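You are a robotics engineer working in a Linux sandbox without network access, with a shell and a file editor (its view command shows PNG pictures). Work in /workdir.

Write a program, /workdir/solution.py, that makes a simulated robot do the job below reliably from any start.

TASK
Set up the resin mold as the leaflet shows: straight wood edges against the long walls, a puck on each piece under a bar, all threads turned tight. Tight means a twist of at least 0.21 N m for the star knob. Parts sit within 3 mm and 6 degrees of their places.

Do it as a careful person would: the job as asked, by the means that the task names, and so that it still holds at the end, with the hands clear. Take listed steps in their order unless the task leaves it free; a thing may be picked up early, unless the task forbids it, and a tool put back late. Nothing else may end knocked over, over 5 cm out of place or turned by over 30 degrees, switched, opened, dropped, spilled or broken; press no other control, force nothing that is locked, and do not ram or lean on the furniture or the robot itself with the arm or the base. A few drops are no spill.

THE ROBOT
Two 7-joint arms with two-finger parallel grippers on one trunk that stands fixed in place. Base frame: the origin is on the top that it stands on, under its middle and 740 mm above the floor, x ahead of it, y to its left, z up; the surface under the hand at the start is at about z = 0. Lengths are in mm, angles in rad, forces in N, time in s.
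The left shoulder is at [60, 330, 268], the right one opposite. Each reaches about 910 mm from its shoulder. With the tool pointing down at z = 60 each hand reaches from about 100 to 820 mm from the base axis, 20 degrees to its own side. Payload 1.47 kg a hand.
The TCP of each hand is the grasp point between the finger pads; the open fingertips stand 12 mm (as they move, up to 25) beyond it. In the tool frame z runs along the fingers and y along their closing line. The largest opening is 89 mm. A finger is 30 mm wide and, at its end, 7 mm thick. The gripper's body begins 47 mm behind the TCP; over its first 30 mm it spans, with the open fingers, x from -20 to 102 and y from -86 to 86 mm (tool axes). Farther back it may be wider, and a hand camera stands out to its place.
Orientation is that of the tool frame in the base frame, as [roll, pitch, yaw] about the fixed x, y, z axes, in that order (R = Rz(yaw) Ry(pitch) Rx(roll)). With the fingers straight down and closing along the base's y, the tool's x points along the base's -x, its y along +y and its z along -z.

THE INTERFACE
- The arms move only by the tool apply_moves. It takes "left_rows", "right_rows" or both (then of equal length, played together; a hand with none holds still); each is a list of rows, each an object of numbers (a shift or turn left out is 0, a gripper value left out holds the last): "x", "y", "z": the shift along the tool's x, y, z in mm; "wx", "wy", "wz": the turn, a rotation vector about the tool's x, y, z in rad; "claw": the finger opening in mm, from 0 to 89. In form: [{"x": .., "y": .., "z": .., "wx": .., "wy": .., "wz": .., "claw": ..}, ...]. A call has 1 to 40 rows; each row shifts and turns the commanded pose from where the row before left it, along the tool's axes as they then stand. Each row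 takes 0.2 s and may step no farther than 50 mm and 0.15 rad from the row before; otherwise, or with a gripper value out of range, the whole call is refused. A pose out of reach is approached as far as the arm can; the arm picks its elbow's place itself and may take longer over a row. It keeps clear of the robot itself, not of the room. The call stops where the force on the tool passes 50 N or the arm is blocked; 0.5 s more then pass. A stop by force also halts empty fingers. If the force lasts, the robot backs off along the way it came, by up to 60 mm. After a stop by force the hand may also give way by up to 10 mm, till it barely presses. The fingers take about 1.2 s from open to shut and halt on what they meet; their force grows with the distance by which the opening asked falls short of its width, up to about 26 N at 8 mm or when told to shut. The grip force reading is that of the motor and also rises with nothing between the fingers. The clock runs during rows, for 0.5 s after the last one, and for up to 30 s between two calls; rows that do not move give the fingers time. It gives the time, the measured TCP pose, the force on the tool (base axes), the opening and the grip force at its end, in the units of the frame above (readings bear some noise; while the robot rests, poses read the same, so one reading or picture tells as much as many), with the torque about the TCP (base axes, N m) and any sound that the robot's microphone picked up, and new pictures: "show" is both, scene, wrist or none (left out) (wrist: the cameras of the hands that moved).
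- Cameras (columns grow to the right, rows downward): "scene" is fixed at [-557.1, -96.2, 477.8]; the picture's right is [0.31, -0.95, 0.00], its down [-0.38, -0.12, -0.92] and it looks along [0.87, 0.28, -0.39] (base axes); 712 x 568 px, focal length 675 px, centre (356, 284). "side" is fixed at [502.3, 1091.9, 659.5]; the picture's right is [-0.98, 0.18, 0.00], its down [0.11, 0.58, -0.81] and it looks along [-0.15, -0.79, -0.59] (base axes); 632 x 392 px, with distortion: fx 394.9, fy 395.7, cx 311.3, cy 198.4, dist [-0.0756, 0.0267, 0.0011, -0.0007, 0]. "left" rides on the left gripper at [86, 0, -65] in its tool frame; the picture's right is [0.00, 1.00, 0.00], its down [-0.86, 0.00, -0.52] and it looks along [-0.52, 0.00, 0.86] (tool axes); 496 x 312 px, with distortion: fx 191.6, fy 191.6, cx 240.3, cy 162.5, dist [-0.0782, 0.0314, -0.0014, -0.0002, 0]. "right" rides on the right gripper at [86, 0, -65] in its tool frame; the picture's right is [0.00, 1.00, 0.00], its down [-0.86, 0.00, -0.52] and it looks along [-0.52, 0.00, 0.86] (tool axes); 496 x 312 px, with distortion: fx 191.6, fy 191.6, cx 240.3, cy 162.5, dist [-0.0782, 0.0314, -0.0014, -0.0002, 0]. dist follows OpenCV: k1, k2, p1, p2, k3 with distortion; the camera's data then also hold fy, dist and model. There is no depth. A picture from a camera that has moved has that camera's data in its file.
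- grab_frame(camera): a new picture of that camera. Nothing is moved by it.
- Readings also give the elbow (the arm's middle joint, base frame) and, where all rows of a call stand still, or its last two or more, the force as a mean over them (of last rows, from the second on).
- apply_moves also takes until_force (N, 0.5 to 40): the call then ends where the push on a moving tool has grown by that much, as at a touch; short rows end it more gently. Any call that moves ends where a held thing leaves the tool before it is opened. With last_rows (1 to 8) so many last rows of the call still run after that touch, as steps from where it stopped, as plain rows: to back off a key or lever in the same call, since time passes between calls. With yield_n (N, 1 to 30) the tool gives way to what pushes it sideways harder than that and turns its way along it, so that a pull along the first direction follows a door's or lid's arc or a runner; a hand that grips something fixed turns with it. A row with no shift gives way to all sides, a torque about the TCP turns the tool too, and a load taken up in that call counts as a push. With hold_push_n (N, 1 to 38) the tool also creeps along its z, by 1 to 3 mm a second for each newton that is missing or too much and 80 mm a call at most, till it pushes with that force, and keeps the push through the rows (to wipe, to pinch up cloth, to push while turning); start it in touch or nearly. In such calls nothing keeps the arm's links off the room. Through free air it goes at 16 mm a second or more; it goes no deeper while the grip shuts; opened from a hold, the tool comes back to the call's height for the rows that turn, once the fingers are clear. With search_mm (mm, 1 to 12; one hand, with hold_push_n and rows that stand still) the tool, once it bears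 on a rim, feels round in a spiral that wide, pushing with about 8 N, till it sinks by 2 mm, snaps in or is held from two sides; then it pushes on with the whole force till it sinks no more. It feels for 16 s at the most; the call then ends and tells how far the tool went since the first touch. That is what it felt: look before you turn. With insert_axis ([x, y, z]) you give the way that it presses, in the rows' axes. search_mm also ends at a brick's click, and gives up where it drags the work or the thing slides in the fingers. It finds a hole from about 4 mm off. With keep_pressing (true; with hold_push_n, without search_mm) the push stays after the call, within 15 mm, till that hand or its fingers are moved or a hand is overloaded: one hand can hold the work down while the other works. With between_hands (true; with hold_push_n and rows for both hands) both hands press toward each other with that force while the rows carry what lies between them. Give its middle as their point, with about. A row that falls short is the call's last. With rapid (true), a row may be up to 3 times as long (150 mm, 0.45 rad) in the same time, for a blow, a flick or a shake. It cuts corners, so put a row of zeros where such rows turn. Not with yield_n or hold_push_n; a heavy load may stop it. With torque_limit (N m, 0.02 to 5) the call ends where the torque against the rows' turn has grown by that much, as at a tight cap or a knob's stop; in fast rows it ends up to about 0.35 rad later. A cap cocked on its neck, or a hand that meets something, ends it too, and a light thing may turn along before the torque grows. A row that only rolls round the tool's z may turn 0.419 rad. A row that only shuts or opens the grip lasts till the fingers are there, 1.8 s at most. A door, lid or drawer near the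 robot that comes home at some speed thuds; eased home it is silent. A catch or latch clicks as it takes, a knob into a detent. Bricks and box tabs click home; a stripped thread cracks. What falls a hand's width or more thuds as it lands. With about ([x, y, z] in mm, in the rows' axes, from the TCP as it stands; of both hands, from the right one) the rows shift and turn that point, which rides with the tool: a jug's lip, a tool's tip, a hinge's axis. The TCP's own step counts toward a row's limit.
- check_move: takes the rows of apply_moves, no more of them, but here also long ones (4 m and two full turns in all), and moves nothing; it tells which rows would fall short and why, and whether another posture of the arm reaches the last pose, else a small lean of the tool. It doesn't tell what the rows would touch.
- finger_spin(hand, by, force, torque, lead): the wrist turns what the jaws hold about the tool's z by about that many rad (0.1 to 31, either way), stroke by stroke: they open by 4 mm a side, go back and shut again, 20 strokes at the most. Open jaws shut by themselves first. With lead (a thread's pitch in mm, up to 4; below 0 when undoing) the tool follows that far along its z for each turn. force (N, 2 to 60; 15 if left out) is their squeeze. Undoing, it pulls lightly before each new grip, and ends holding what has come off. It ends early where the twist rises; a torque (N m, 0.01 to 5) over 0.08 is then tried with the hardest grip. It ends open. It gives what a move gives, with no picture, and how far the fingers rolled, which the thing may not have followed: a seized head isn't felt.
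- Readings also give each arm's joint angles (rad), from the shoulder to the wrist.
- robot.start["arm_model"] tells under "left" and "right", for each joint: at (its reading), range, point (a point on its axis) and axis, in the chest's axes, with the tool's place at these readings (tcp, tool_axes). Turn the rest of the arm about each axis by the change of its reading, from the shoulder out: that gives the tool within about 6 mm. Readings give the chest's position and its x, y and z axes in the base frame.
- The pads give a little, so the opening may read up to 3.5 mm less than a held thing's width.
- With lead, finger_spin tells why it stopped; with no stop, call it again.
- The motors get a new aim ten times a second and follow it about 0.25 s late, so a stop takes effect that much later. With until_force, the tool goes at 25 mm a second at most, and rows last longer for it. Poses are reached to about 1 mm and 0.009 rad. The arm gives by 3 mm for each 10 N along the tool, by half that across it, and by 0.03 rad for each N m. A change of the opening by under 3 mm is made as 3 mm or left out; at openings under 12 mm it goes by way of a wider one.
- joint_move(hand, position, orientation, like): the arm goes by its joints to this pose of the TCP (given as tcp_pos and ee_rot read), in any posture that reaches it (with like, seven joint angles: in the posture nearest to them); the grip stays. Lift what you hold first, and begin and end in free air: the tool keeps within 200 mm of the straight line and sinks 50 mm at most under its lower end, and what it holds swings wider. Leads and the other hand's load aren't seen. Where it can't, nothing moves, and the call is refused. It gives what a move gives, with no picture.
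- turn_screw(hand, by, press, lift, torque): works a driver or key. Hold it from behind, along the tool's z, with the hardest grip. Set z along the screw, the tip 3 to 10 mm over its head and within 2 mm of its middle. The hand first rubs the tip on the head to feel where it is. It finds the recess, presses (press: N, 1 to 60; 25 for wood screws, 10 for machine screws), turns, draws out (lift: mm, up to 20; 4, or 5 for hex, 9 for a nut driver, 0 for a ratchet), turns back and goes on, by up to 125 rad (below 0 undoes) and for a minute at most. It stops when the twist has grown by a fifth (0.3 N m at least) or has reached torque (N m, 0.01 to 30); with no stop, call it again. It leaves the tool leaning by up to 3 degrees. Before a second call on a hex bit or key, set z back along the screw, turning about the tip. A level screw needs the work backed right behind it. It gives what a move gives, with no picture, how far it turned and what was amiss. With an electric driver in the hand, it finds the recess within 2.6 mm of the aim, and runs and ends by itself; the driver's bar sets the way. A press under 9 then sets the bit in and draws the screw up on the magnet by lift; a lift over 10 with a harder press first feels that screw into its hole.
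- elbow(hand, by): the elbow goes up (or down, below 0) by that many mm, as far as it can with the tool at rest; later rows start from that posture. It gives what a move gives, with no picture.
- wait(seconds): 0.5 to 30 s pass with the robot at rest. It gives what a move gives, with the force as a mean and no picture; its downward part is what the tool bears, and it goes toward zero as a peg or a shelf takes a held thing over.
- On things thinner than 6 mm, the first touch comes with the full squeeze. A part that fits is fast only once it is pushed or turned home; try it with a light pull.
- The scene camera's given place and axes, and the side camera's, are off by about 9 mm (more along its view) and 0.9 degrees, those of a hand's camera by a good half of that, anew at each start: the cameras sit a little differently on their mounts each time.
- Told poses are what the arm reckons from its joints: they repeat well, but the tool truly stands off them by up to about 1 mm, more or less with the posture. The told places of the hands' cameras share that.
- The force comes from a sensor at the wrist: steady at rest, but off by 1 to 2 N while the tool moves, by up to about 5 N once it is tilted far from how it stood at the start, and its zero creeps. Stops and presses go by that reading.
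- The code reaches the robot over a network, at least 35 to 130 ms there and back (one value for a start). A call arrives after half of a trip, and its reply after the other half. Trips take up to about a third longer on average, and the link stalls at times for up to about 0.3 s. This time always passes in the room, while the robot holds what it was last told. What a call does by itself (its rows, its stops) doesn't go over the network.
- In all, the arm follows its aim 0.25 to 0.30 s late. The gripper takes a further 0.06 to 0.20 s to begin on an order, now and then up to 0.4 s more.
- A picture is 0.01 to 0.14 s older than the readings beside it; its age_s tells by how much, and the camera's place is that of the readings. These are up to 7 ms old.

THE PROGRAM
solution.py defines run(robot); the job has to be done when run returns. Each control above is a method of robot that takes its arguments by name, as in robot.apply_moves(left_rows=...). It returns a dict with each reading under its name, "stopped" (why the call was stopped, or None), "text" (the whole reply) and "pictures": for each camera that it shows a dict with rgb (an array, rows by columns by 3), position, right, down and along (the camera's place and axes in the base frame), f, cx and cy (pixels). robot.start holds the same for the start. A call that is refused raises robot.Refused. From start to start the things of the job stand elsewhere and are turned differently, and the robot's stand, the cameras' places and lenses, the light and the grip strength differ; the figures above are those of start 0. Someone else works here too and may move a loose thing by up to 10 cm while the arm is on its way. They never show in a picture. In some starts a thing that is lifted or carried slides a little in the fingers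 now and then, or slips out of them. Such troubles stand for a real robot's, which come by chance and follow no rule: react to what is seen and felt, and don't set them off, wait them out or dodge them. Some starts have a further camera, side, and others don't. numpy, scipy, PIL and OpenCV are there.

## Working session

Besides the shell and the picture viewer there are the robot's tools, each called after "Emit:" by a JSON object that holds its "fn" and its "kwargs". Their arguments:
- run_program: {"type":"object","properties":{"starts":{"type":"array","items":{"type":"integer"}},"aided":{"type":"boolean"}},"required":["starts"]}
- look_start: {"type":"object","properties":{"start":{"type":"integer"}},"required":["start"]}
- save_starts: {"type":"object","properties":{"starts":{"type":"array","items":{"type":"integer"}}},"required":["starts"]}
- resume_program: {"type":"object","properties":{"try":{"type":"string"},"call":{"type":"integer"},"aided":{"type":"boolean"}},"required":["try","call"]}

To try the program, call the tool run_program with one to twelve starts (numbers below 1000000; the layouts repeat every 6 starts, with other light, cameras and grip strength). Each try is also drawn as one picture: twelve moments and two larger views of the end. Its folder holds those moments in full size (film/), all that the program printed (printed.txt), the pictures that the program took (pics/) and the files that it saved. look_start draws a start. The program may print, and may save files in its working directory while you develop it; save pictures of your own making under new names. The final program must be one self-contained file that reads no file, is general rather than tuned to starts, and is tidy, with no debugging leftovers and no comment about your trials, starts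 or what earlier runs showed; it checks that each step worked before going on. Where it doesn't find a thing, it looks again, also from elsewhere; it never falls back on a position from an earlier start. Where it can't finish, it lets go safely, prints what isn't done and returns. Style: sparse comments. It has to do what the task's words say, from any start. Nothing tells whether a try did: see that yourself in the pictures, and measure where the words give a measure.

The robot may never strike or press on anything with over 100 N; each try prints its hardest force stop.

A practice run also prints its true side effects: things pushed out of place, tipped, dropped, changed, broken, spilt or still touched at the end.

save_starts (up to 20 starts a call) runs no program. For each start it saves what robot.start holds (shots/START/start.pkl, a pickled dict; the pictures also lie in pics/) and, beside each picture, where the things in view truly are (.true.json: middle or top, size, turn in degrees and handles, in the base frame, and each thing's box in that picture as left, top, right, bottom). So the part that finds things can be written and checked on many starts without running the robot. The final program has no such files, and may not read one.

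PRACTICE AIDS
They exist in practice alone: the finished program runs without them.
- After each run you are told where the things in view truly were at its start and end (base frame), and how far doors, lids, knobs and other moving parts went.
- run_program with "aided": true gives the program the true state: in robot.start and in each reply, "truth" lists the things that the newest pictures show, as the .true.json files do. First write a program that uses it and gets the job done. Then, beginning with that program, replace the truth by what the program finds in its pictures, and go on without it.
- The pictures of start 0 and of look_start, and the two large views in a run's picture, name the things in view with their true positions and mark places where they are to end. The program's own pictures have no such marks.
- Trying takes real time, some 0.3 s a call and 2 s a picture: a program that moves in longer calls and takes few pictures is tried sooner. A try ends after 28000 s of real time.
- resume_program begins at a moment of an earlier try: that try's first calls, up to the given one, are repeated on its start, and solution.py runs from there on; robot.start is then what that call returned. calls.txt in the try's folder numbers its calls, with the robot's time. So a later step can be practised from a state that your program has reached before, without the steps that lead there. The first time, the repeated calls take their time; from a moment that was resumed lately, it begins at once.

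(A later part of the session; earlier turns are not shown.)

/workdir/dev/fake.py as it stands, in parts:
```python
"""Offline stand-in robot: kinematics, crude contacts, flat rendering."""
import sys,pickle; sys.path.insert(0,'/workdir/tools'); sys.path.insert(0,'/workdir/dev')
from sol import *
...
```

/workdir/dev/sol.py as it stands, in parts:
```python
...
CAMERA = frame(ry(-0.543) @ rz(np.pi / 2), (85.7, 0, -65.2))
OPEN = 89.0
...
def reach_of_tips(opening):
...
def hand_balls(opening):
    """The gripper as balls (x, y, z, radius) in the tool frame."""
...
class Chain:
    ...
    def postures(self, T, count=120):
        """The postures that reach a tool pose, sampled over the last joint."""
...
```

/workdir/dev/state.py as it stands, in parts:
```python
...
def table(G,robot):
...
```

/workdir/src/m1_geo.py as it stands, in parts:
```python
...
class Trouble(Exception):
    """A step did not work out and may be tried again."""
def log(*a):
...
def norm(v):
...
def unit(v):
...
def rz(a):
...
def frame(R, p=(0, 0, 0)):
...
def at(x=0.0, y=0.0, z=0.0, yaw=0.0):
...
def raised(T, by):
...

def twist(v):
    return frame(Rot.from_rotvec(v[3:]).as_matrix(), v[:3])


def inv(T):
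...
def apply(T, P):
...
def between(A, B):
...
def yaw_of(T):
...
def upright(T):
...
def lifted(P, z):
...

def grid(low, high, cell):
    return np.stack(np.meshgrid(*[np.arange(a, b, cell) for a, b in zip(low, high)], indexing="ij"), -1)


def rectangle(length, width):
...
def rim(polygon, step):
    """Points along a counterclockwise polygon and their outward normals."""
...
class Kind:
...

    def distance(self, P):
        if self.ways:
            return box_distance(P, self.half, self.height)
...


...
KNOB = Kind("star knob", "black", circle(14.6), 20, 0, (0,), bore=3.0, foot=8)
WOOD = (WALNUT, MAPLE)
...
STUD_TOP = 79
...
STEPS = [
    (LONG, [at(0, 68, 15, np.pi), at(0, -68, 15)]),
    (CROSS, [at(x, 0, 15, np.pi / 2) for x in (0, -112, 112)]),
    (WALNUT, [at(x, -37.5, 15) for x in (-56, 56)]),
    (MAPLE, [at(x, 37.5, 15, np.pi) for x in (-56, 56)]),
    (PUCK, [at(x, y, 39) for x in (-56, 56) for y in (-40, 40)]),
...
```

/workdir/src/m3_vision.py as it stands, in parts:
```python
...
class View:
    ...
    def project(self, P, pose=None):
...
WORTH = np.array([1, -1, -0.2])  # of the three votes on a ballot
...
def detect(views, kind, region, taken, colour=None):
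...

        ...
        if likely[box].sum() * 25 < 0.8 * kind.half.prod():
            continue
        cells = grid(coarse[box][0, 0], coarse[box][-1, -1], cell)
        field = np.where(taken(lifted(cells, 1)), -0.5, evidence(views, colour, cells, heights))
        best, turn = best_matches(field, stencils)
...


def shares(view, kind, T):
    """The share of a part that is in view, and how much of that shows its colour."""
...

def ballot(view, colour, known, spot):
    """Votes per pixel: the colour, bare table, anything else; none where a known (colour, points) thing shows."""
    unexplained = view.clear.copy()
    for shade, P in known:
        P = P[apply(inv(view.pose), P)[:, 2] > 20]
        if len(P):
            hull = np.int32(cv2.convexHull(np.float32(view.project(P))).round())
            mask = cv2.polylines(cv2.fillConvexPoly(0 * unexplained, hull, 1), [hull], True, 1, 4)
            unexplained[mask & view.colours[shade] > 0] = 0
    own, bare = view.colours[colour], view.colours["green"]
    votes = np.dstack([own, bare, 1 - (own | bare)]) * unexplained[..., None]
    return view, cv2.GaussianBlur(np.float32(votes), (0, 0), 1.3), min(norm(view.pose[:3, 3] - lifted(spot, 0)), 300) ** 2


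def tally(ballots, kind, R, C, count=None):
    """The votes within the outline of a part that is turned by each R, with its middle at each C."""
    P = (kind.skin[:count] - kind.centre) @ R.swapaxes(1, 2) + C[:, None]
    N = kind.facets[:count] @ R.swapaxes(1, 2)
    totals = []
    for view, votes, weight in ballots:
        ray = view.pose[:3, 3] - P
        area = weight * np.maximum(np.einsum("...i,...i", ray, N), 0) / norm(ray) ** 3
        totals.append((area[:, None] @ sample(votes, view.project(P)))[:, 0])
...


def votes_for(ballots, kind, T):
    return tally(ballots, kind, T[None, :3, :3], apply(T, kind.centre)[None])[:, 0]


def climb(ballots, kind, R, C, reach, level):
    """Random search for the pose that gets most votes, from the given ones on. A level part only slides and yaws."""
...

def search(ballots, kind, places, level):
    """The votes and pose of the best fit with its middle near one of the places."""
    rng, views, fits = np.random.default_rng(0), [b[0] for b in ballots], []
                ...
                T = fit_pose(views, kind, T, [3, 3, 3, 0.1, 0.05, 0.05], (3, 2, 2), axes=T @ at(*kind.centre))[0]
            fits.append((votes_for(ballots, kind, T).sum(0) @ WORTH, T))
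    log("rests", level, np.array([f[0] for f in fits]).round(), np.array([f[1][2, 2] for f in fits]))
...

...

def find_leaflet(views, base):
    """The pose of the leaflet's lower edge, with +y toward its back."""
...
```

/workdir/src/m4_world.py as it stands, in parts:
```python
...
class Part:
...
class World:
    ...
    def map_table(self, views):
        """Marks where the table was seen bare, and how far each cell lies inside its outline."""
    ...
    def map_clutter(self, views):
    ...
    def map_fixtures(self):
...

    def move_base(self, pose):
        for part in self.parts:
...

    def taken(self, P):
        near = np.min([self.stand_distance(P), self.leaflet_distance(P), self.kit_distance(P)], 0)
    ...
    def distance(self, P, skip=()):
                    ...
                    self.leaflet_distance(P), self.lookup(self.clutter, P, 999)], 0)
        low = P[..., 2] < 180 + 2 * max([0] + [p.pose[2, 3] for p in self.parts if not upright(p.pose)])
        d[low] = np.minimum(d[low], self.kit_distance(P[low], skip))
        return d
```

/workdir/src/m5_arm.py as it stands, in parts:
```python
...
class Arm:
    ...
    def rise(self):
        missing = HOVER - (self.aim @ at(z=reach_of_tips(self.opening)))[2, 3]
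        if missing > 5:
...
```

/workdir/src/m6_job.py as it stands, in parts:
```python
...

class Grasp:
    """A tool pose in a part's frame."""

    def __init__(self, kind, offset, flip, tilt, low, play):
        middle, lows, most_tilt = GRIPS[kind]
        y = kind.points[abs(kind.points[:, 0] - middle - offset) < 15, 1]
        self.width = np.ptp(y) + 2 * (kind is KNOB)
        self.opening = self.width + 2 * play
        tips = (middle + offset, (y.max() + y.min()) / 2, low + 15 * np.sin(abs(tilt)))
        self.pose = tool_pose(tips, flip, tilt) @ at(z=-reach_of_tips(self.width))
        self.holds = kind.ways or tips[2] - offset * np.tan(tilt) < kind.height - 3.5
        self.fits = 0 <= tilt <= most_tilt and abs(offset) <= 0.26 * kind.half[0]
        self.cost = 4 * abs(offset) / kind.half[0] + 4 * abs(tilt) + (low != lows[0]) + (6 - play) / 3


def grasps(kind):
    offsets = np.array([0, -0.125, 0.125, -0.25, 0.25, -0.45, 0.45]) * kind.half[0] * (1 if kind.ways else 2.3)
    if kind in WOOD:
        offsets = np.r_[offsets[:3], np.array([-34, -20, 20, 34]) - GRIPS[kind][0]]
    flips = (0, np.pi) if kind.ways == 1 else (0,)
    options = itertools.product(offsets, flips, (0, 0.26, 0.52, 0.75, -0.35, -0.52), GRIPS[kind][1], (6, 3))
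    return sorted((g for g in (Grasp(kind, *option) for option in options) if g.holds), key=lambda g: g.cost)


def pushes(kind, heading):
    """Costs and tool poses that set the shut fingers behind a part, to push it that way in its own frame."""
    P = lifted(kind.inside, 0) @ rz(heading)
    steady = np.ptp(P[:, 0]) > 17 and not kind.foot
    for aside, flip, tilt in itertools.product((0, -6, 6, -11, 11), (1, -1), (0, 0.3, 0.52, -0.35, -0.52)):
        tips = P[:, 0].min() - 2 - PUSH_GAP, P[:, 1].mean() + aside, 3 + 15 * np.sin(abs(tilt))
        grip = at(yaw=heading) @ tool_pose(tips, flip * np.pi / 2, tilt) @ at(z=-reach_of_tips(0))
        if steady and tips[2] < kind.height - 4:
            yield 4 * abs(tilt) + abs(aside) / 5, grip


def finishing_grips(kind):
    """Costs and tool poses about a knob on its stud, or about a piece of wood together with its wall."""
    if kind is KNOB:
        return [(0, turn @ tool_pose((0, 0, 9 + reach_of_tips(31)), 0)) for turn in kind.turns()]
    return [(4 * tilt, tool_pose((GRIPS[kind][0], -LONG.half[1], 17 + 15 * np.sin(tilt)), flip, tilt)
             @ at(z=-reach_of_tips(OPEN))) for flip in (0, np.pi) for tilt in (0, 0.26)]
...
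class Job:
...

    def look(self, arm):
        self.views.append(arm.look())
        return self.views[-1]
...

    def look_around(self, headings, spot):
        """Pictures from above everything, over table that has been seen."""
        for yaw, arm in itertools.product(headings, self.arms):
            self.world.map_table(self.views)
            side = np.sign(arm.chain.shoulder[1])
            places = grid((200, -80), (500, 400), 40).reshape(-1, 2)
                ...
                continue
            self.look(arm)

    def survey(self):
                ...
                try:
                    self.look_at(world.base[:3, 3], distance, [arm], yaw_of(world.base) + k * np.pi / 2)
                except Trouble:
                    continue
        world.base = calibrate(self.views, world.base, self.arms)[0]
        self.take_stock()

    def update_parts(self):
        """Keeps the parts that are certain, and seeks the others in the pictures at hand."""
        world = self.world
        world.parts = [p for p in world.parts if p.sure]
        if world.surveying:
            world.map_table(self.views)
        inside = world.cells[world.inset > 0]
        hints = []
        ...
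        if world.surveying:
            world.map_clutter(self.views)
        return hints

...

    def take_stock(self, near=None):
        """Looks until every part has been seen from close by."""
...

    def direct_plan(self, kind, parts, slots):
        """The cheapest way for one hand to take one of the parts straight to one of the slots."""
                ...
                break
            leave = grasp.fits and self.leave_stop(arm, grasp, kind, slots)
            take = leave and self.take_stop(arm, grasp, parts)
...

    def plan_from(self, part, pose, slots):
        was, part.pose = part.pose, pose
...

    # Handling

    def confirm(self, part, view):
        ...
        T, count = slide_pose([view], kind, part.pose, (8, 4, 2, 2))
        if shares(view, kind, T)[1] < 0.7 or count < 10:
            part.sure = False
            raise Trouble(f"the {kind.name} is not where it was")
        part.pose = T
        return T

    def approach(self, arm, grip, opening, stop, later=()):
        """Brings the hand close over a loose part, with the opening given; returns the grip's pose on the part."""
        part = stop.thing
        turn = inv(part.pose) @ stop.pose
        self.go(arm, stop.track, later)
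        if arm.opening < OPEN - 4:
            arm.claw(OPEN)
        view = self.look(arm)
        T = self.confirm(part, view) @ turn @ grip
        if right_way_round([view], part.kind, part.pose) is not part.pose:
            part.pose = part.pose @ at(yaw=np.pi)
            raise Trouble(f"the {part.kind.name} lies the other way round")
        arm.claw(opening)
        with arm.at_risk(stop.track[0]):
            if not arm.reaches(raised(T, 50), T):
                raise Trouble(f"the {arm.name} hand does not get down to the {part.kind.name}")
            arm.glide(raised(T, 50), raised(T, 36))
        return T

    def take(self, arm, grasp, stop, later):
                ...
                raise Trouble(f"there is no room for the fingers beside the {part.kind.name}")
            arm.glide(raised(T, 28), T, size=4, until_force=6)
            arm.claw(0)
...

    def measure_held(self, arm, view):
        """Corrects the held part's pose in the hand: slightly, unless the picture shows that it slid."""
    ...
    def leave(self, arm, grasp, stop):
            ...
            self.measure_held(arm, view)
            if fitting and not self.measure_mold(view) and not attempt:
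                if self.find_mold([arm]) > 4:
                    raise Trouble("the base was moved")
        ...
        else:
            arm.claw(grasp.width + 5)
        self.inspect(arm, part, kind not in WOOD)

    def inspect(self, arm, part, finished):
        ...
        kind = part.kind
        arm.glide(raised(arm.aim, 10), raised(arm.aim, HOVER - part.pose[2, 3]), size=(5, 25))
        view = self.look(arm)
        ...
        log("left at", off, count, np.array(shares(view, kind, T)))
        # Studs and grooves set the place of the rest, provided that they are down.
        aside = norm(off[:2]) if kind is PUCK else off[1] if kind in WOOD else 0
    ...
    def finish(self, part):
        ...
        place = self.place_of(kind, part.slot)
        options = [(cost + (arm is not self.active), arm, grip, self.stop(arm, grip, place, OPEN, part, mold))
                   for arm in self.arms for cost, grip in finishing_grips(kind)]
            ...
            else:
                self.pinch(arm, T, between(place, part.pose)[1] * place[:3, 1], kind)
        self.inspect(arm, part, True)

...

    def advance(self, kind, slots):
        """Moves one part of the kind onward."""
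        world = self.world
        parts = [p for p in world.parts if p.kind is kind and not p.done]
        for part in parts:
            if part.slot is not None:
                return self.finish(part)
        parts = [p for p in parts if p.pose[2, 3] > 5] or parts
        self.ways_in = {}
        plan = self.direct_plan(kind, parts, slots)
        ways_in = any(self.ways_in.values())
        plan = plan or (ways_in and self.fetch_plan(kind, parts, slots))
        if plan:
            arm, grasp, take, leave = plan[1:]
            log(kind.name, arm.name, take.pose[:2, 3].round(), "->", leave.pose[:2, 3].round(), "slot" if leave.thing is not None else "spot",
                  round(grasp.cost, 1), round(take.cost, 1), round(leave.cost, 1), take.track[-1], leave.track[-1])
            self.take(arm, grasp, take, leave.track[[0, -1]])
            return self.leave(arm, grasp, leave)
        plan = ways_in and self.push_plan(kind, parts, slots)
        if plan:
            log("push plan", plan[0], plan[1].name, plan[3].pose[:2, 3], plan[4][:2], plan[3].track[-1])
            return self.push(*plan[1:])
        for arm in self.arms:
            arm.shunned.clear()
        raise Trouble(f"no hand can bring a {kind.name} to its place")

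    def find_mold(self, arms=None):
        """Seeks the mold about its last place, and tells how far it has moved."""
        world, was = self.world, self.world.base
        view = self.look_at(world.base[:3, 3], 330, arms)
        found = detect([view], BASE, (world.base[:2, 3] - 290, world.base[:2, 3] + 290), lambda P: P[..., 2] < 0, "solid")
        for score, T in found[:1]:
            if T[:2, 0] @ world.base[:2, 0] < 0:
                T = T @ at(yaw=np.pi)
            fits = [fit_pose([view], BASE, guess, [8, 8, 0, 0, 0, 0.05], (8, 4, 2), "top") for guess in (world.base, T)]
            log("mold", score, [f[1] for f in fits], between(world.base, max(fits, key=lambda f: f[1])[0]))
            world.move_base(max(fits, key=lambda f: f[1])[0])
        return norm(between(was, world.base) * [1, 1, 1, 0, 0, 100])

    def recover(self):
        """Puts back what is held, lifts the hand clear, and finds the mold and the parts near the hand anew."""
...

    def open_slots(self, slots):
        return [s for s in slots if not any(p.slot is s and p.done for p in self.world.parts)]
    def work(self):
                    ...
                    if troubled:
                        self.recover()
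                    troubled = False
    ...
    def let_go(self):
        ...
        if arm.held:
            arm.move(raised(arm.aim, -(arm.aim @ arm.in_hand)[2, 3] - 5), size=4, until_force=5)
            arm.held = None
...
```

```bash
cd /workdir && cat > /tmp/e2.py <<'EOF'
import sys; sys.path.insert(0,'/workdir/tools')
from ed import *
f='src/m1_geo.py'
sub(f,'''def twist(v):''','''def above(T, by):
    """A tool pose drawn upward, square to its fingers' closing line."""
    return at(*by * unit(Z - T[2, 1] * T[:3, 1])) @ T


def twist(v):''')
sub(f,'''def grid(low, high, cell):''','''def densest(P, radius):
    """The points about the place where they lie thickest."""
    near = norm(P[::1 + len(P) // 200, None] - P) < radius
    return P[near[near.sum(1).argmax()]] if len(P) else P


def grid(low, high, cell):''')
sub(f,'''    def distance(self, P):
        if self.ways:''','''    def span(self, T):
        """How low and how high the part reaches in that pose."""
        extent = abs(T[2, :3]) @ np.r_[self.half, self.height / 2]
        return apply(T, self.centre)[2] + np.array([-extent, extent])

    def distance(self, P):
        if self.ways:''')

f='src/m3_vision.py'
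cut(f,'def ballot(','def tally(','''def ballot(view, colour, known, spot):
    """Votes per pixel: the colour, bare table, anything else.

    There are none where a known (colour, points) thing shows; the first of those lies beneath the others.
    """
    unexplained, covered = view.clear.copy(), 0 * view.clear
    for i, (shade, P) in reversed(list(enumerate(known))):
        P = P[apply(inv(view.pose), P)[:, 2] > 20]
        if len(P):
            hull = np.int32(cv2.convexHull(np.float32(view.project(P))).round())
            mask = cv2.polylines(cv2.fillConvexPoly(0 * unexplained, hull, 1), [hull], True, 1, 4)
            if i:
                covered |= mask
            else:
                mask[cv2.erode(covered, np.ones((9, 9))) > 0] = 0
            unexplained[mask & view.colours[shade] > 0] = 0
    own, bare = view.colours[colour], view.colours["green"]
    votes = np.dstack([own, bare, 1 - (own | bare)]) * unexplained[..., None]
    return view, cv2.GaussianBlur(np.float32(votes), (0, 0), 1.3), min(norm(view.pose[:3, 3] - lifted(spot, 0)), 300) ** 2


''')
sub(f,'''def votes_for(ballots, kind, T):
    return tally(ballots, kind, T[None, :3, :3], apply(T, kind.centre)[None])[:, 0]
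''','''def votes_for(ballots, kind, T):
    """The votes within a part's outline, as shares of what it would get on average in full view."""
    votes = tally(ballots, kind, T[None, :3, :3], apply(T, kind.centre)[None])
    return votes.mean(0)[0] * 4 / norm(kind.facets).sum()
''')
sub(f,'def search(ballots, kind, places, level):','def search(ballots, kind, places, level, favour):')
sub(f,'''    """The votes and pose of the best fit with its middle near one of the places."""''','''    """The votes and pose of the best fit with its middle near one of the places, with some favour for upright ones."""''')
cut(f,'            fits.append((votes_for','def find_leaflet','''            fits.append((votes_for(ballots, kind, T) @ WORTH * (1 + favour * upright(T)), T))
    log("rests", level, np.array([f[0] for f in fits]), np.array([f[1][2, 2] for f in fits]))
    return max(fits, key=lambda f: f[0])


def any_pose(ballots, kind, places, was_upright):
    """The likeliest pose of a part that may lie on any side, or lean on something."""
    favour = 0.06 if was_upright else 0.003 if kind.ways else 0.02
    (flat_votes, flat), (votes, T) = (search(ballots, kind, places, level, favour) for level in (True, False))
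    ends = np.array([-X, X]) * kind.half[0] * bool(kind.ways) + kind.centre
    differs = abs(np.sort(apply(T, ends)[:, 2]) - np.sort(apply(flat, ends)[:, 2])).max() > 7
    log("free", votes / flat_votes, differs)
    T = T if votes > flat_votes * (1.02 if differs else 1.12) else flat
    T = max((T @ turn for turn in kind.turns(True)), key=lambda S: S[2, 2] + 0.1 * S[2, 0])
    return T if kind.ways else T @ at(yaw=np.arctan2(T[2, 1], T[2, 0] + 1e-6))


''')

f='src/m4_world.py'
sub(f,'''        low = P[..., 2] < 180 + 2 * max([0] + [p.pose[2, 3] for p in self.parts if not upright(p.pose)])
''','''        low = P[..., 2] < self.tallest() + 95
''')
sub(f,'''    def taken(self, P):''','''    def tallest(self):
        return max([STUD_TOP + 6] + [p.kind.span(p.pose)[1] for p in self.parts if p.slot is None])

    def taken(self, P):''')
sub(f,'''    def move_base(self, pose):''','''    def lookouts(self, spot):
        """Places all over the table within reach, the nearest to the spot first."""
        cells = self.cells[::12, ::12][self.inset[::12, ::12] > 40]
        cells = cells[np.min([norm(cells - s[:2]) for s in self.shoulders], 0) < 850]
        return sorted(cells, key=lambda c: norm(c - spot))

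    def move_base(self, pose):''')

f='src/m5_arm.py'
sub(f,'''            part.sure = False
            raise Trouble(f"the {part.kind.name} slipped out")''','''            # Now it may lie on any side.
            part.pose, part.sure = at(*self.pose[:2, 3]) @ part.kind.rest(-Z), False
            raise Trouble(f"the {part.kind.name} slipped out")''')
sub(f,'missing = HOVER - (self.aim','missing = self.world.tallest() + 20 - (self.aim')

f='src/m6_job.py'
cut(f,'class Grasp:','def finishing_grips','''class Grasp:
    """A tool pose in a part's frame, with the sides of the part that are up when it is taken and when it is left."""

    def __init__(self, tips, width, play, cost, fits=False, up=Z, then=Z):
        self.pose = tips @ at(z=-reach_of_tips(width))
        self.width, self.opening = width, width + 2 * play
        self.cost, self.fits, self.up, self.then = cost, fits, up, then


def plain_grasps(kind):
    middle, lows, most_tilt = GRIPS[kind]
    offsets = np.array([0, -0.125, 0.125, -0.25, 0.25, -0.45, 0.45]) * kind.half[0] * (1 if kind.ways else 2.3)
    if kind in WOOD:
        offsets = np.r_[offsets[:3], np.array([-34, -20, 20, 34]) - middle]
    flips = (0, np.pi) if kind.ways == 1 else (0,)
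    for offset, flip, tilt, low, play in itertools.product(offsets, flips, (0, 0.26, 0.52, 0.75, -0.35, -0.52), lows, (6, 3)):
        y = kind.points[abs(kind.points[:, 0] - middle - offset) < 15, 1]
        tips = (middle + offset, (y.max() + y.min()) / 2, low + 15 * np.sin(abs(tilt)))
        if kind.ways or tips[2] - offset * np.tan(tilt) < kind.height - 3.5:
            cost = 4 * abs(offset) / kind.half[0] + 4 * abs(tilt) + (low != lows[0]) + (6 - play) / 3
            fits = 0 <= tilt <= most_tilt and abs(offset) <= 0.26 * kind.half[0]
            yield Grasp(tool_pose(tips, flip, tilt), np.ptp(y) + 2 * (kind is KNOB), play, cost, fits)


def quarter_turns(kind):
    """The sides that are up before and after each turn that rights a part. From its side or back it goes on end first."""
    lying = [Y, -Y] * bool(kind.ways) + [-Z] * (not kind.reversible)
    pairs = []
    for pair in [(X, Z), (-X, Z), *itertools.product(lying, (X, -X))]:
        if not any(np.allclose(pair @ T[:3, :3], other) for other in pairs for T in kind.turns(True)):
            pairs.append(pair)
    return pairs


def turning_grasps(kind):
    """Grasps from the slant, for a quarter turn about the fingers' closing line."""
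    shifts = (0, -0.3, 0.3, -0.6, 0.6) if kind.ways else (0, -0.4, 0.4)
    for (up, then), lean, flip, shift, low in itertools.product(
            quarter_turns(kind), np.radians([15, 30, 45, 60, 75]), (1, -1), shifts, (2, 7)):
        y, z = flip * np.cross(up, then), -up * np.cos(lean) - then * np.sin(lean)
        tips = kind.centre + shift * kind.half[0] * X + (18 - 2 * low) * z
        for side, corner in ((up, 15 * np.sin(lean)), (then, 15 * np.cos(lean))):
            tips = tips + side * max(0, ((kind.skin - tips) @ side).min() + low + corner)
        T = frame(np.c_[np.cross(y, z), y, z], tips)
        P = apply(inv(T), kind.skin)
        P = P[(abs(P[:, 0]) < 15) & (P[:, 2] < 0)]
        pads = [P[s * P[:, 1] > (s * P[:, 1]).max() - 0.5] for s in (1, -1)] if len(P) else []
        depth = min((-pad[abs(pad[:, 0]) < 10, 2].min(initial=0) for pad in pads), default=0)
        if depth < 3.5:
            continue
        cost = 4 * abs(shift) + 3 * abs(lean - np.pi / 4) + 12 / depth + (low - 2) / 5
        T = T @ at(y=(P[:, 1].max() + P[:, 1].min()) / 2)
        grasp = Grasp(T, np.ptp(P[:, 1]) + 2 * (kind is KNOB), 9 - low / 2, cost, False, up, then)
        balls = hand_balls(grasp.opening)
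        C = apply(grasp.pose, balls[:, :3])
        floors = [C @ side - (kind.skin @ side).min() for side in (up, then)]
        if (np.min(floors, 0) - balls[:, 3]).min() > 0.5 and (kind.distance(C) - balls[:, 3])[balls[:, 3] > 9].min() > 5:
            yield grasp


def grasps(kind):
    return sorted([*plain_grasps(kind), *turning_grasps(kind)], key=lambda g: g.cost)


def pushes(part, heading):
    """Costs and tool poses in a part's frame that set the shut fingers behind it, to push it that way."""
    kind = part.kind
    P = apply(at(yaw=-heading) @ part.pose, kind.skin)
    (behind, _, bottom), (_, _, top) = P.min(0), P.max(0)
    steady = np.ptp(P[:, 0]) > 0.45 * (top - bottom) and not kind.foot
    for aside, flip, tilt in itertools.product((0, -6, 6, -11, 11), (1, -1), (0, 0.3, 0.52, -0.35, -0.52)):
        tips = behind - PUSH_GAP, P[:, 1].mean() + aside, max(bottom, 0) + 3 + 15 * np.sin(abs(tilt))
        T = at(yaw=heading) @ tool_pose(tips, flip * np.pi / 2, tilt) @ at(z=-reach_of_tips(0))
        if steady and tips[2] < top - 4:
            yield 4 * abs(tilt) + abs(aside) / 5, inv(part.pose) @ T


def clearing(kind, pose, T):
    """How far a hand at T rises to carry a part in that pose clear of the rest, or to get clear of the part."""
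    bottom, top = kind.span(pose)
    return max(HOVER - bottom, top + 45 - T[2, 3])


''')
cut(f,'    def look(self, arm):','    def look_around','''    def look_at(self, point, distance=280, arms=None, heading=None, unlike=()):
        options, point = [], lifted(point[:2], 10)
        seen = np.array([unit(point - view.pose[:3, 3]) for view in unlike]).reshape(-1, 3)
        for arm, yaw, tilt, far in itertools.product(
                arms or self.arms, np.arange(12) * np.pi / 6, (0.5, 0.25, 0, -0.25), (1, 1.3)):
            R = tool_pose((0, 0, 0), yaw, tilt)
            camera = R @ CAMERA
            T = frame(R[:3, :3], point - camera[:3, 3] - far * distance * camera[:3, 2])
            aside = 0 if heading is None else 3 * (1 - np.cos(yaw - heading))
            alike = 10 * np.exp(10 * (seen @ camera[:3, 2] - 1)).sum()
            options.append((4 * (0.5 - tilt) + 4 * (far - 1) + aside + alike + (arm is not self.active), arm, T))
        return self.visit(options).look()

''')
sub(f,'''                continue
            self.look(arm)
''','''                continue
            self.views.append(arm.look())
''')
sub(f,'''                    self.look_at(world.base[:3, 3], distance, [arm], yaw_of(world.base) + k * np.pi / 2)
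''','''                    self.views.append(self.look_at(world.base[:3, 3], distance, [arm], yaw_of(world.base) + k * np.pi / 2))
''')
sub(f,'''        self.take_stock()

''','''        self.take_stock()
        world.map_fixtures()
        self.views = []

''')
sub(f,'''        if world.surveying:
            world.map_table(self.views)
''','''        world.map_table(self.views)
''')
sub(f,'''        if world.surveying:
            world.map_clutter(self.views)
''','''        world.map_clutter(self.views)
''')
cut(f,'    def take_stock(','    def direct_plan','''    def take_stock(self):
        """Looks until every part has been seen from close by. Those not found are entered below the table."""
        world, tried = self.world, []
        for _ in range(30):
            hints = self.update_parts()
            missing = [kind for kind, slots in STEPS for _ in slots[sum(p.kind is kind for p in world.parts):]]
            doubtful = [p.pose[:2, 3] for p in world.parts if not p.sure]
            spots = doubtful + (hints + world.lookouts(world.base[:2, 3]) if missing else [])
            spots = [s for s in spots if all(norm(s - t) > 110 for t in tried)]
            if not spots:
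                break
            group = [s for s in doubtful if norm(s - spots[0]) < 200]
            tried.append((spots[0] + np.mean(group + spots[:1], 0)) / 2)
            try:
                self.views.append(self.look_at(tried[-1]))
            except Trouble:
                continue
        for part in world.parts:
            part.sure = True
        world.parts += [Part(kind, raised(world.base, -500), False) for kind in missing]

    def seek(self, part, effort):
        """Finds a part anew, however it lies: about its last place first, then further off."""
        world, kind, tried = self.world, part.kind, []
        part.slot, last = None, apply(part.pose, kind.centre)[:2]
        for spot in [last, *world.lookouts(last)]:
            if len(tried) == effort or any(norm(spot - t) < 150 for t in tried):
                continue
            tried.append(spot)
            views = []
            for _ in range(5):
                try:
                    views.append(self.look_at(spot, 225 + kind.half[0] / 2, unlike=views))
                except Trouble:
                    continue
                ballots = world.ballots(views[-4:], part, spot)
                places = densest(world.traces(ballots, spot), kind.half[0] + 10)
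                log("traces", kind.name, spot, len(places))
                if len(places) > 5:
                    spot = places[:, :2].mean(0)
                elif len(views) > (len(tried) == 1):
                    break
                if len(places) > 5 and len(views) > 2:
                    T = any_pose(ballots, kind, places, upright(part.pose))
                    votes = votes_for(ballots, kind, T)
                    log("found", kind.name, apply(T, kind.centre), T[2, :3], yaw_of(T), votes)
                    if votes[0] > max(0.4, 0.68 * votes.sum()):
                        part.pose, part.sure = T, True
                        return

    # Planning

    def stop(self, arm, kind, grip, pose, opening, thing, skip, extra=()):
        """Plans the way down to a grip on a part at the pose; extra tool poses must be reached afterwards."""
        T, balls = pose @ grip, hand_balls(opening)
        if (norm(T[:2, 3] - arm.chain.shoulder[:2]) > 950 or (apply(T, balls[:, :3])[:, 2] < balls[:, 3]).any()
                or not len(arm.chain.postures(T, 40))):
            return None
        rise = clearing(kind, pose, T)
        gap = min(arm.hand_gap(above(T, h), opening, skip) for h in np.r_[0, 10, np.linspace(20, rise, 5)])
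        if gap < 1 or arm.hand_gap(raised(T, rise), OPEN, skip) < 3:
            return None
        found = arm.station([raised(T, rise), T, *extra])
        if not found:
            return None
        cost, track = found
        near = norm(T[:2, 3] - arm.other.chain.shoulder[:2]) < 480
        apart = arm.apart(track[::2], arm.other.parks()).max(initial=0) if near else 99
        return Stop(cost + max(0, 5 - gap) / 2 + crowding(apart), pose, track, thing) if apart > 20 else None

    def take_stop(self, arm, grasp, parts):
        stops = []
        for part in parts:
            poses = part.pose @ np.array(part.kind.turns(True))
            level = poses[:, 2, :3] @ grasp.up
            stops += [self.stop(arm, part.kind, grasp.pose, pose, grasp.opening, part, (part,))
                      for pose in poses[level > max(0.65, level.max() - 0.05)]]
        return cheapest(stops)

    def leave_stop(self, arm, grasp, kind, slots, skip):
        """The best way to one of the slots; remembered until something moves."""
        if (arm, grasp) not in self.ways_in:
            self.ways_in[arm, grasp] = cheapest(
                self.stop(arm, kind, grasp.pose, self.world.base @ slot @ at(y=WOOD_GAP * (kind in WOOD)) @ turn,
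                          grasp.width + 5, slot, skip) for slot in slots for turn in kind.turns())
        return self.ways_in[arm, grasp]

''')
sub(f,'leave = grasp.fits and self.leave_stop(arm, grasp, kind, slots)','leave = grasp.fits and self.leave_stop(arm, grasp, kind, slots, parts)')
cut(f,'    def plan_from(','    # Handling','''    def onward_cost(self, part, pose, slots):
        """What the next move would cost with the part in that pose; infinite where there is none."""
        was, part.pose = part.pose, pose
        if upright(pose):
            cost = (self.direct_plan(part.kind, [part], slots) or [np.inf])[0]
        else:
            cost = min((15 + cost for cost, *_ in itertools.islice(self.takes([part]), 3)), default=np.inf)
        part.pose = was
        return cost

    def takes(self, parts):
        for grasp, arm, part in itertools.product(self.grasps[parts[0].kind], self.arms, parts):
            stop = self.take_stop(arm, grasp, [part])
            if stop:
                yield grasp.cost + stop.cost, arm, grasp, stop

    def free_spots(self, part, rest):
        """Poses on bare table with room for the hand all round, the handiest first."""
        world, size = self.world, np.ptp(apply(rest, part.kind.skin), axis=0)
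        cells = world.cells[::3, ::3][(world.inset[::3, ::3] > 50) & (world.cells[::3, ::3, 0] > 60)]
        reach = np.array([norm(cells - s[:2]) for s in world.shoulders])
        cost = ((norm(cells - part.pose[:2, 3]) + norm(cells - world.base[:2, 3])) / 400
                + np.maximum(0, abs(reach - 470) - 170).sum(0) / 150)
        room = np.minimum(world.distance(lifted(world.cells, 5), (part,)), world.inset)
        spots = []
        for yaw in np.arange(0, 2 * np.pi, np.pi / 6) if part.kind.ways else [0]:
            outline = lifted(rim(rectangle(*size[:2]), 12)[0], 0) @ rz(yaw).T
            least = world.lookup(room, lifted(cells, 0)[:, None] + outline, 0).min(1)
            total = cost + 0.3 * (1 - np.cos(yaw - yaw_of(part.pose))) + np.maximum(0, max(60, size[2] * 0.6) - least) / 30
            spots += [(c, at(*p, 0, yaw)) for c, p in zip(total[least > 28], cells[least > 28])]
        return [T for _, T in sorted(spots, key=lambda s: s[0])]

    def fetch_plan(self, kind, parts, slots):
        """A way to move or turn one of the parts onto a spot from which it can go on."""
        spots, best = {}, None
        for cost, arm, grasp, take in sorted(self.takes(parts), key=lambda t: t[0])[:12]:
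            part, rest, tested = take.thing, kind.rest(grasp.then), []
            key = part, *grasp.then
            if key not in spots:
                spots[key] = self.free_spots(part, rest)
            for spot in spots[key][:600]:
                if len(tested) == 4 or (best and cost > best[0] - 9.5 - 15 * (not upright(rest))):
                    break
                if any(norm(between(spot, T) * [1, 1, 1, 0, 0, 60]) < 70 for T in tested):
                    continue
                leave = cheapest(self.stop(arm, kind, grasp.pose, spot @ turn @ rest, grasp.opening, None, (part,))
                                 for turn in kind.turns())
                if leave:
                    tested.append(spot)
                    total = cost + leave.cost + self.onward_cost(part, leave.pose, slots)
                    if total < (best[0] if best else np.inf):
                        best = total, arm, grasp, take, leave
        return best

    def push_plan(self, kind, parts, slots):
        """A way to push one of the parts along the table to where a hand has room to take it."""
        world, hand_gap, shifts = self.world, self.active.hand_gap, []
        turns = np.linspace(0, 2 * np.pi, 4 if kind.ways else 16, endpoint=False)
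        for part, turn, length in itertools.product(parts, turns, (30, 60, 90)):
            heading = yaw_of(part.pose) + turn
            shift = length * rz(heading)[:, 0]
            P = apply(part.pose, kind.skin[:400]) + np.linspace(0, 1, 9)[:, None, None] * shift
            room = np.minimum(world.distance(P, (part,)), world.lookup(world.inset, P, 0)).min(1)
            if room.min() > min(room[0], 6) - 4:
                gain = min(room[-1], 30) + min(world.body_distance(P[-1]).min(), 90) / 2
                shifts.append((gain, part, heading, shift))
        plans = []
        for gain, part, heading, shift in sorted(shifts, key=lambda s: -s[0]):
            options, stroke = [], shift + (PUSH_GAP - 10) * unit(shift)
            for (cost, grip), arm in itertools.product(pushes(part, heading), self.arms):
                way = [at(*stroke * t) @ part.pose @ grip for t in (0, 0.25, 0.5, 0.75, 1)]
                if min(hand_gap(T, 0, (part,)) for T in way) > 2:
                    stop = self.stop(arm, kind, grip, part.pose, 0, part, (part,), [way[-1], raised(way[-1], HOVER)])
                    options += [(cost + stop.cost - gain / 5, arm, grip, stop, stroke)] if stop else []
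            if options:
                plans.append(min(options, key=lambda o: o[0]))
                if self.onward_cost(part, at(*shift) @ part.pose, slots) < np.inf:
                    return plans[-1]
            if len(plans) == 6:
                break
        return min(plans, key=lambda o: o[0], default=None)

''')
sub(f,'self.look(arm)','arm.look()',0)
sub(f,'''        if shares(view, kind, T)[1] < 0.7 or count < 10:
            part.sure = False
            raise''','''        part.sure = shares(view, kind, T)[1] > 0.7 and count >= 10
        if not part.sure:
            raise''')
sub(f,'''            if not arm.reaches(raised(T, 50), T):''','''            if not arm.reaches(above(T, 50), T):''')
sub(f,'arm.glide(raised(T, 50), raised(T, 36))','arm.glide(above(T, 50), above(T, 36))')
cut(f,'            arm.glide(raised(T, 28), T, size=4, until_force=6)','    def measure_held','''            part.sure = False
            arm.glide(above(T, 28), T, size=4, until_force=6)
            arm.claw(0)
            if not -4.5 < arm.opening - grasp.width < 2.5:
                raise Trouble(f"the {part.kind.name} was not gripped")
        part.pose, part.sure = part.pose @ turn, True
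        arm.held, arm.in_hand, arm.grip = part, inv(grasp.pose), arm.opening
        self.way_back = grasp, Stop(0, part.pose, stop.track, None)
        arm.glide(raised(T, 10), raised(T, clearing(part.kind, part.pose, T)), size=(5, 25))

    def push(self, arm, grip, stop, stroke):
        part = stop.thing
        T = self.approach(arm, grip, 0, stop)
        part.sure = False
        with arm.at_risk(stop.track[0]):
            arm.glide(T, size=4, until_force=6)
            part.pose = at(*stroke) @ part.pose
            arm.glide(at(*stroke) @ T, size=4, until_force=10)
            arm.glide(at(*-8 * unit(stroke)) @ arm.aim)
            arm.rise()
            arm.claw(OPEN)

''')
sub(f,'''            arm.claw(grasp.width + 5)
''','''            arm.claw(grasp.width + 5 if fitting else grasp.opening)
''')
cut(f,'        arm.glide(raised(arm.aim, 10), raised(arm.aim, HOVER - part.pose','        self.measure_mold(view)\n        place','''        arm.glide(raised(arm.aim, 10), raised(arm.aim, clearing(kind, part.pose, arm.aim)), size=(5, 25))
        view = arm.look()
        if part.slot is None:
            self.confirm(part, view)
            return
''')
sub(f,'''        # Studs and grooves''','''        part.sure = shares(view, kind, T)[1] > 0.75
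        if not part.sure:
            raise Trouble(f"the {kind.name} is not where it was left")
        # Studs and grooves''')
sub(f,'self.stop(arm, grip, place, OPEN, part, mold)','self.stop(arm, kind, grip, place, OPEN, part, mold)')
sub(f,'''            else:
                self.pinch(''','''            else:
                part.sure = False
                self.pinch(''')
cut(f,'    def advance(','    def find_mold','''    def advance(self, kind, slots):
        """Moves one part of the kind onward; those that lie astray come first."""
        parts = [p for p in self.world.parts if p.kind is kind and not p.done]
        for part in parts:
            if not part.sure:
                self.retrieve(part, slots)
            if part.slot is not None:
                return self.finish(part)
        parts = [p for p in parts if p.pose[2, 3] > 5 or not upright(p.pose)] or parts
        self.ways_in = {}
        plan = self.direct_plan(kind, parts, slots)
        ways_in = any(self.ways_in.values())
        plan = plan or (ways_in and self.fetch_plan(kind, parts, slots))
        if plan:
            arm, grasp, take, leave = plan[1:]
            log(kind.name, arm.name, take.pose[:2, 3].round(), "->", leave.pose[:2, 3].round(), "slot" if leave.thing is not None else "spot",
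                  round(grasp.cost, 1), round(take.cost, 1), round(leave.cost, 1), take.track[-1], leave.track[-1], *[grasp.up, grasp.then, grasp.pose[:3, 2], grasp.pose[:3, 3]] * (not grasp.fits))
            self.take(arm, grasp, take, leave.track[[0, -1]])
            return self.leave(arm, grasp, leave)
        plan = ways_in and self.push_plan(kind, parts, slots)
        if plan:
            log("push plan", plan[0], plan[1].name, plan[3].pose[:2, 3], plan[4][:2], plan[3].track[-1])
            return self.push(*plan[1:])
        for arm in self.arms:
            arm.shunned.clear()
        for part in parts:
            part.sure = False
        raise Trouble(f"no hand can bring a {kind.name} to its place")

    def retrieve(self, part, slots):
        """Seeks a part all over the table. Wood that lies in its compartment is left there."""
        self.seek(part, 30)
        if not part.sure:
            raise Trouble(f"a {part.kind.name} was not found")
        for slot in slots if part.kind in WOOD else ():
            if (abs(between(self.place_of(part.kind, slot), part.pose) - [0, 11, 0, 0, 0, 0]) < [5, 14, 5, 0.2, 0.1, 0.15]).all():
                part.slot = slot

''')
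cut(f,'    def recover(self):','    def open_slots','''    def recover(self, kind):
        """Puts back what is held, lifts the hand clear, and checks on the mold and on other parts near the hand."""
        arm = self.active
        if arm.held:
            arm.rise()
            self.leave(arm, *self.way_back)
        near = arm.pose[:2, 3]
        arm.claw(min(OPEN, arm.opening + 5))
        arm.rise()
        arm.claw(OPEN)
        self.find_mold()
        view = self.look_at(near)
        neighbours = [p for p in self.world.parts if p.sure and p.slot is None and norm(p.pose[:2, 3] - near) < 220]
        for part in neighbours:
            seen, matching = shares(view, part.kind, part.pose)
            part.sure = seen < 0.5 or matching > 0.7
        for part in neighbours:
            if not part.sure and part.kind is not kind:
                self.seek(part, 1)

''')
sub(f,'self.recover()','self.recover(kind)')
sub(f,'-(arm.aim @ arm.in_hand)[2, 3] - 5','-arm.held.kind.span(arm.aim @ arm.in_hand)[0] - 5')
EOF
python /tmp/e2.py && python tools/build.py && cd dev && cat > t_gr.py <<'EOF'
from data import *
import time,collections
for k in GRIPS:
    t=time.time(); G=list(turning_grasps(k)); print(k.name,len(G),round(time.time()-t,2))
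    for u,th in quarter_turns(k):
        g=sorted([g for g in G if (g.up==u).all() and (g.then==th).all()],key=lambda g:g.cost)
        print('  ',u+0,th+0,len(g),[(round(x.cost,1),round(np.degrees(np.arccos(-x.pose[:3,2]@u))*np.sign(x.pose[:3,0]@u)),round(x.width,1),apply(x.pose,Z*reach_of_tips(x.width)).round().tolist()) for x in g[:4]])
EOF
OMP_NUM_THREADS=1 python t_gr.py | sed 's/np.float64//g'
```

```text
2053 lines
long wall 180 0.12
   [1. 0. 0.] [0. 0. 1.] 39 [((1.1), -60, (20.0), [-7.0, 0.0, 10.0]), ((1.3), -45, (20.0), [-3.0, 0.0, 18.0]), ((1.5), -45, (20.0), [29.0, 0.0, 13.0]), ((1.9), 75, (20.0), [-4.0, 0.0, 6.0])]
   [-1.  0.  0.] [0. 0. 1.] 39 [((1.1), -60, (20.0), [7.0, 0.0, 10.0]), ((1.3), -45, (20.0), [3.0, 0.0, 18.0]), ((1.5), -45, (20.0), [-29.0, 0.0, 13.0]), ((1.9), 75, (20.0), [4.0, 0.0, 6.0])]
   [0. 1. 0.] [1. 0. 0.] 51 [((0.7), 45, (40.0), [-10.0, 3.0, 20.0]), ((1.6), 30, (40.0), [-7.0, -0.0, 20.0]), ((1.6), -30, (40.0), [-7.0, -0.0, 20.0]), ((1.9), 45, (40.0), [-48.0, 3.0, 20.0])]
   [ 0. -1.  0.] [1. 0. 0.] 51 [((0.7), 45, (40.0), [-10.0, -3.0, 20.0]), ((1.6), 30, (40.0), [-7.0, 0.0, 20.0]), ((1.6), -30, (40.0), [-7.0, 0.0, 20.0]), ((1.9), 45, (40.0), [29.0, -3.0, 20.0])]
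cross wall 66 0.05
   [1. 0. 0.] [0. 0. 1.] 44 [((0.3), -45, (12.0), [-10.0, 0.0, 13.0]), ((1.1), 60, (12.0), [-7.0, 0.0, 10.0]), ((1.1), -60, (12.0), [-7.0, 0.0, 10.0]), ((1.3), 45, (12.0), [-3.0, 0.0, 18.0])]
   [0. 1. 0.] [1. 0. 0.] 22 [((2.0), 45, (40.0), [-10.0, 7.0, 20.0]), ((2.2), 60, (40.0), [-12.0, 9.0, 20.0]), ((2.7), 30, (40.0), [-7.0, 4.0, 20.0]), ((2.7), -30, (40.0), [-7.0, 4.0, 20.0])]
walnut piece 272 0.27
   [1. 0. 0.] [0. 0. 1.] 28 [((0.5), -45, (40.5), [-10.0, -0.0, 13.0]), ((1.2), -30, (40.5), [-12.0, -0.0, 15.0]), ((1.4), 60, (40.5), [-7.0, -0.0, 10.0]), ((1.7), 45, (40.5), [-3.0, -0.0, 18.0])]
   [-1.  0.  0.] [0. 0. 1.] 28 [((1.5), -45, (40.5), [10.0, -0.0, 13.0]), ((1.9), -45, (40.5), [25.0, -0.0, 13.0]), ((1.9), 60, (40.5), [7.0, -0.0, 10.0]), ((2.4), 75, (40.5), [4.0, -0.0, 6.0])]
   [0. 1. 0.] [1. 0. 0.] 40 [((0.3), 45, (24.0), [-10.0, -8.0, 12.0]), ((1.1), -30, (24.0), [-7.0, -11.0, 12.0]), ((1.3), 45, (24.0), [-3.0, -3.0, 12.0]), ((1.3), -45, (24.0), [-3.0, -3.0, 12.0])]
   [0. 1. 0.] [-1.  0.  0.] 40 [((0.3), 45, (24.0), [10.0, -8.0, 12.0]), ((1.2), -30, (24.0), [7.0, -11.0, 12.0]), ((1.4), 45, (24.0), [3.0, -3.0, 12.0]), ((1.4), -45, (24.0), [3.0, -3.0, 12.0])]
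   [ 0. -1.  0.] [1. 0. 0.] 40 [((0.3), 45, (24.0), [-10.0, 7.0, 12.0]), ((1.1), -30, (24.0), [-7.0, 10.0, 12.0]), ((1.3), 45, (24.0), [-3.0, 2.0, 12.0]), ((1.3), -45, (24.0), [-3.0, 2.0, 12.0])]
   [ 0. -1.  0.] [-1.  0.  0.] 40 [((0.3), 45, (24.0), [10.0, 7.0, 12.0]), ((1.1), -30, (24.0), [7.0, 10.0, 12.0]), ((1.3), 45, (24.0), [3.0, 2.0, 12.0]), ((1.3), -45, (24.0), [3.0, 2.0, 12.0])]
   [ 0.  0. -1.] [1. 0. 0.] 28 [((0.5), 45, (40.5), [-10.0, -0.0, 11.0]), ((1.2), 60, (40.5), [-12.0, -0.0, 9.0]), ((1.4), -30, (40.5), [-7.0, -0.0, 14.0]), ((1.7), 45, (40.5), [-3.0, -0.0, 6.0])]
   [ 0.  0. -1.] [-1.  0.  0.] 28 [((1.5), 45, (40.5), [10.0, -0.0, 11.0]), ((1.9), 45, (40.5), [25.0, -0.0, 11.0]), ((1.9), -30, (40.5), [7.0, -0.0, 14.0]), ((2.4), -15, (40.5), [4.0, -0.0, 18.0])]
maple piece 274 0.28
   [1. 0. 0.] [0. 0. 1.] 26 [((2.0), -45, (40.8), [-25.0, -0.0, 13.0]), ((2.6), 45, (39.4), [-3.0, -1.0, 18.0]), ((2.6), -45, (39.4), [-3.0, -1.0, 18.0]), ((2.8), 60, (40.8), [-22.0, -0.0, 10.0])]
   [-1.  0.  0.] [0. 0. 1.] 31 [((0.5), -45, (40.8), [10.0, -0.0, 13.0]), ((1.2), -30, (40.8), [12.0, -0.0, 15.0]), ((1.7), -45, (39.3), [25.0, -1.0, 13.0]), ((1.7), 45, (40.8), [3.0, -0.0, 18.0])]
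   [0. 1. 0.] [1. 0. 0.] 40 [((0.3), 45, (24.0), [-10.0, -8.0, 12.0]), ((1.1), -30, (24.0), [-7.0, -11.0, 12.0]), ((1.4), 45, (24.0), [-3.0, -3.0, 12.0]), ((1.4), -45, (24.0), [-3.0, -3.0, 12.0])]
   [0. 1. 0.] [-1.  0.  0.] 40 [((0.3), 45, (24.0), [10.0, -8.0, 12.0]), ((1.1), -30, (24.0), [7.0, -11.0, 12.0]), ((1.3), 45, (24.0), [3.0, -3.0, 12.0]), ((1.3), -45, (24.0), [3.0, -3.0, 12.0])]
   [ 0. -1.  0.] [1. 0. 0.] 40 [((0.3), 45, (24.0), [-10.0, 8.0, 12.0]), ((1.1), -30, (24.0), [-7.0, 11.0, 12.0]), ((1.3), 45, (24.0), [-3.0, 3.0, 12.0]), ((1.3), -45, (24.0), [-3.0, 3.0, 12.0])]
   [ 0. -1.  0.] [-1.  0.  0.] 40 [((0.3), 45, (24.0), [10.0, 8.0, 12.0]), ((1.1), -30, (24.0), [7.0, 11.0, 12.0]), ((1.3), 45, (24.0), [3.0, 3.0, 12.0]), ((1.3), -45, (24.0), [3.0, 3.0, 12.0])]
   [ 0.  0. -1.] [1. 0. 0.] 26 [((2.0), 45, (40.8), [-25.0, -0.0, 11.0]), ((2.6), 45, (39.4), [-3.0, -1.0, 6.0]), ((2.6), -45, (39.4), [-3.0, -1.0, 6.0]), ((2.8), -30, (40.8), [-22.0, -0.0, 14.0])]
   [ 0.  0. -1.] [-1.  0.  0.] 31 [((0.5), 45, (40.8), [10.0, -0.0, 11.0]), ((1.2), 60, (40.8), [12.0, -0.0, 9.0]), ((1.7), 45, (39.3), [25.0, -1.0, 11.0]), ((1.7), 45, (40.8), [3.0, -0.0, 6.0])]
puck 6 0.01
   [1. 0. 0.] [0. 0. 1.] 6 [((3.3), 60, (24.8), [3.0, 0.0, 10.0]), ((3.4), -30, (24.8), [-3.0, 0.0, 15.0]), ((4.9), 60, (24.8), [3.0, 0.0, 10.0]), ((4.9), 60, (24.8), [3.0, 0.0, 10.0])]
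clamp bar 62 0.04
   [1. 0. 0.] [0. 0. 1.] 12 [((4.1), -30, (24.0), [-12.0, 0.0, 15.0]), ((4.3), 75, (24.0), [-4.0, 0.0, 6.0]), ((4.6), -45, (24.0), [15.0, 0.0, 13.0]), ((4.8), 60, (24.0), [18.0, 0.0, 10.0])]
   [0. 1. 0.] [1. 0. 0.] 50 [((0.5), 45, (10.0), [-10.0, 1.0, 5.0]), ((1.2), 60, (10.0), [-12.0, 3.0, 5.0]), ((1.4), 30, (10.0), [-7.0, -2.0, 5.0]), ((1.4), -30, (10.0), [-7.0, -2.0, 5.0])]
star knob 9 0.03
   [1. 0. 0.] [0. 0. 1.] 6 [((2.0), 60, (31.0), [1.0, 0.0, 10.0]), ((2.1), -30, (31.0), [-5.0, 0.0, 15.0]), ((3.6), 60, (31.0), [1.0, 0.0, 10.0]), ((3.6), 60, (31.0), [1.0, 0.0, 10.0])]
   [ 0.  0. -1.] [1. 0. 0.] 3 [((3.3), 60, (31.0), [-5.0, 0.0, 5.0]), ((4.9), 60, (31.0), [-5.0, 0.0, 5.0]), ((4.9), 60, (31.0), [-5.0, 0.0, 5.0])]
```

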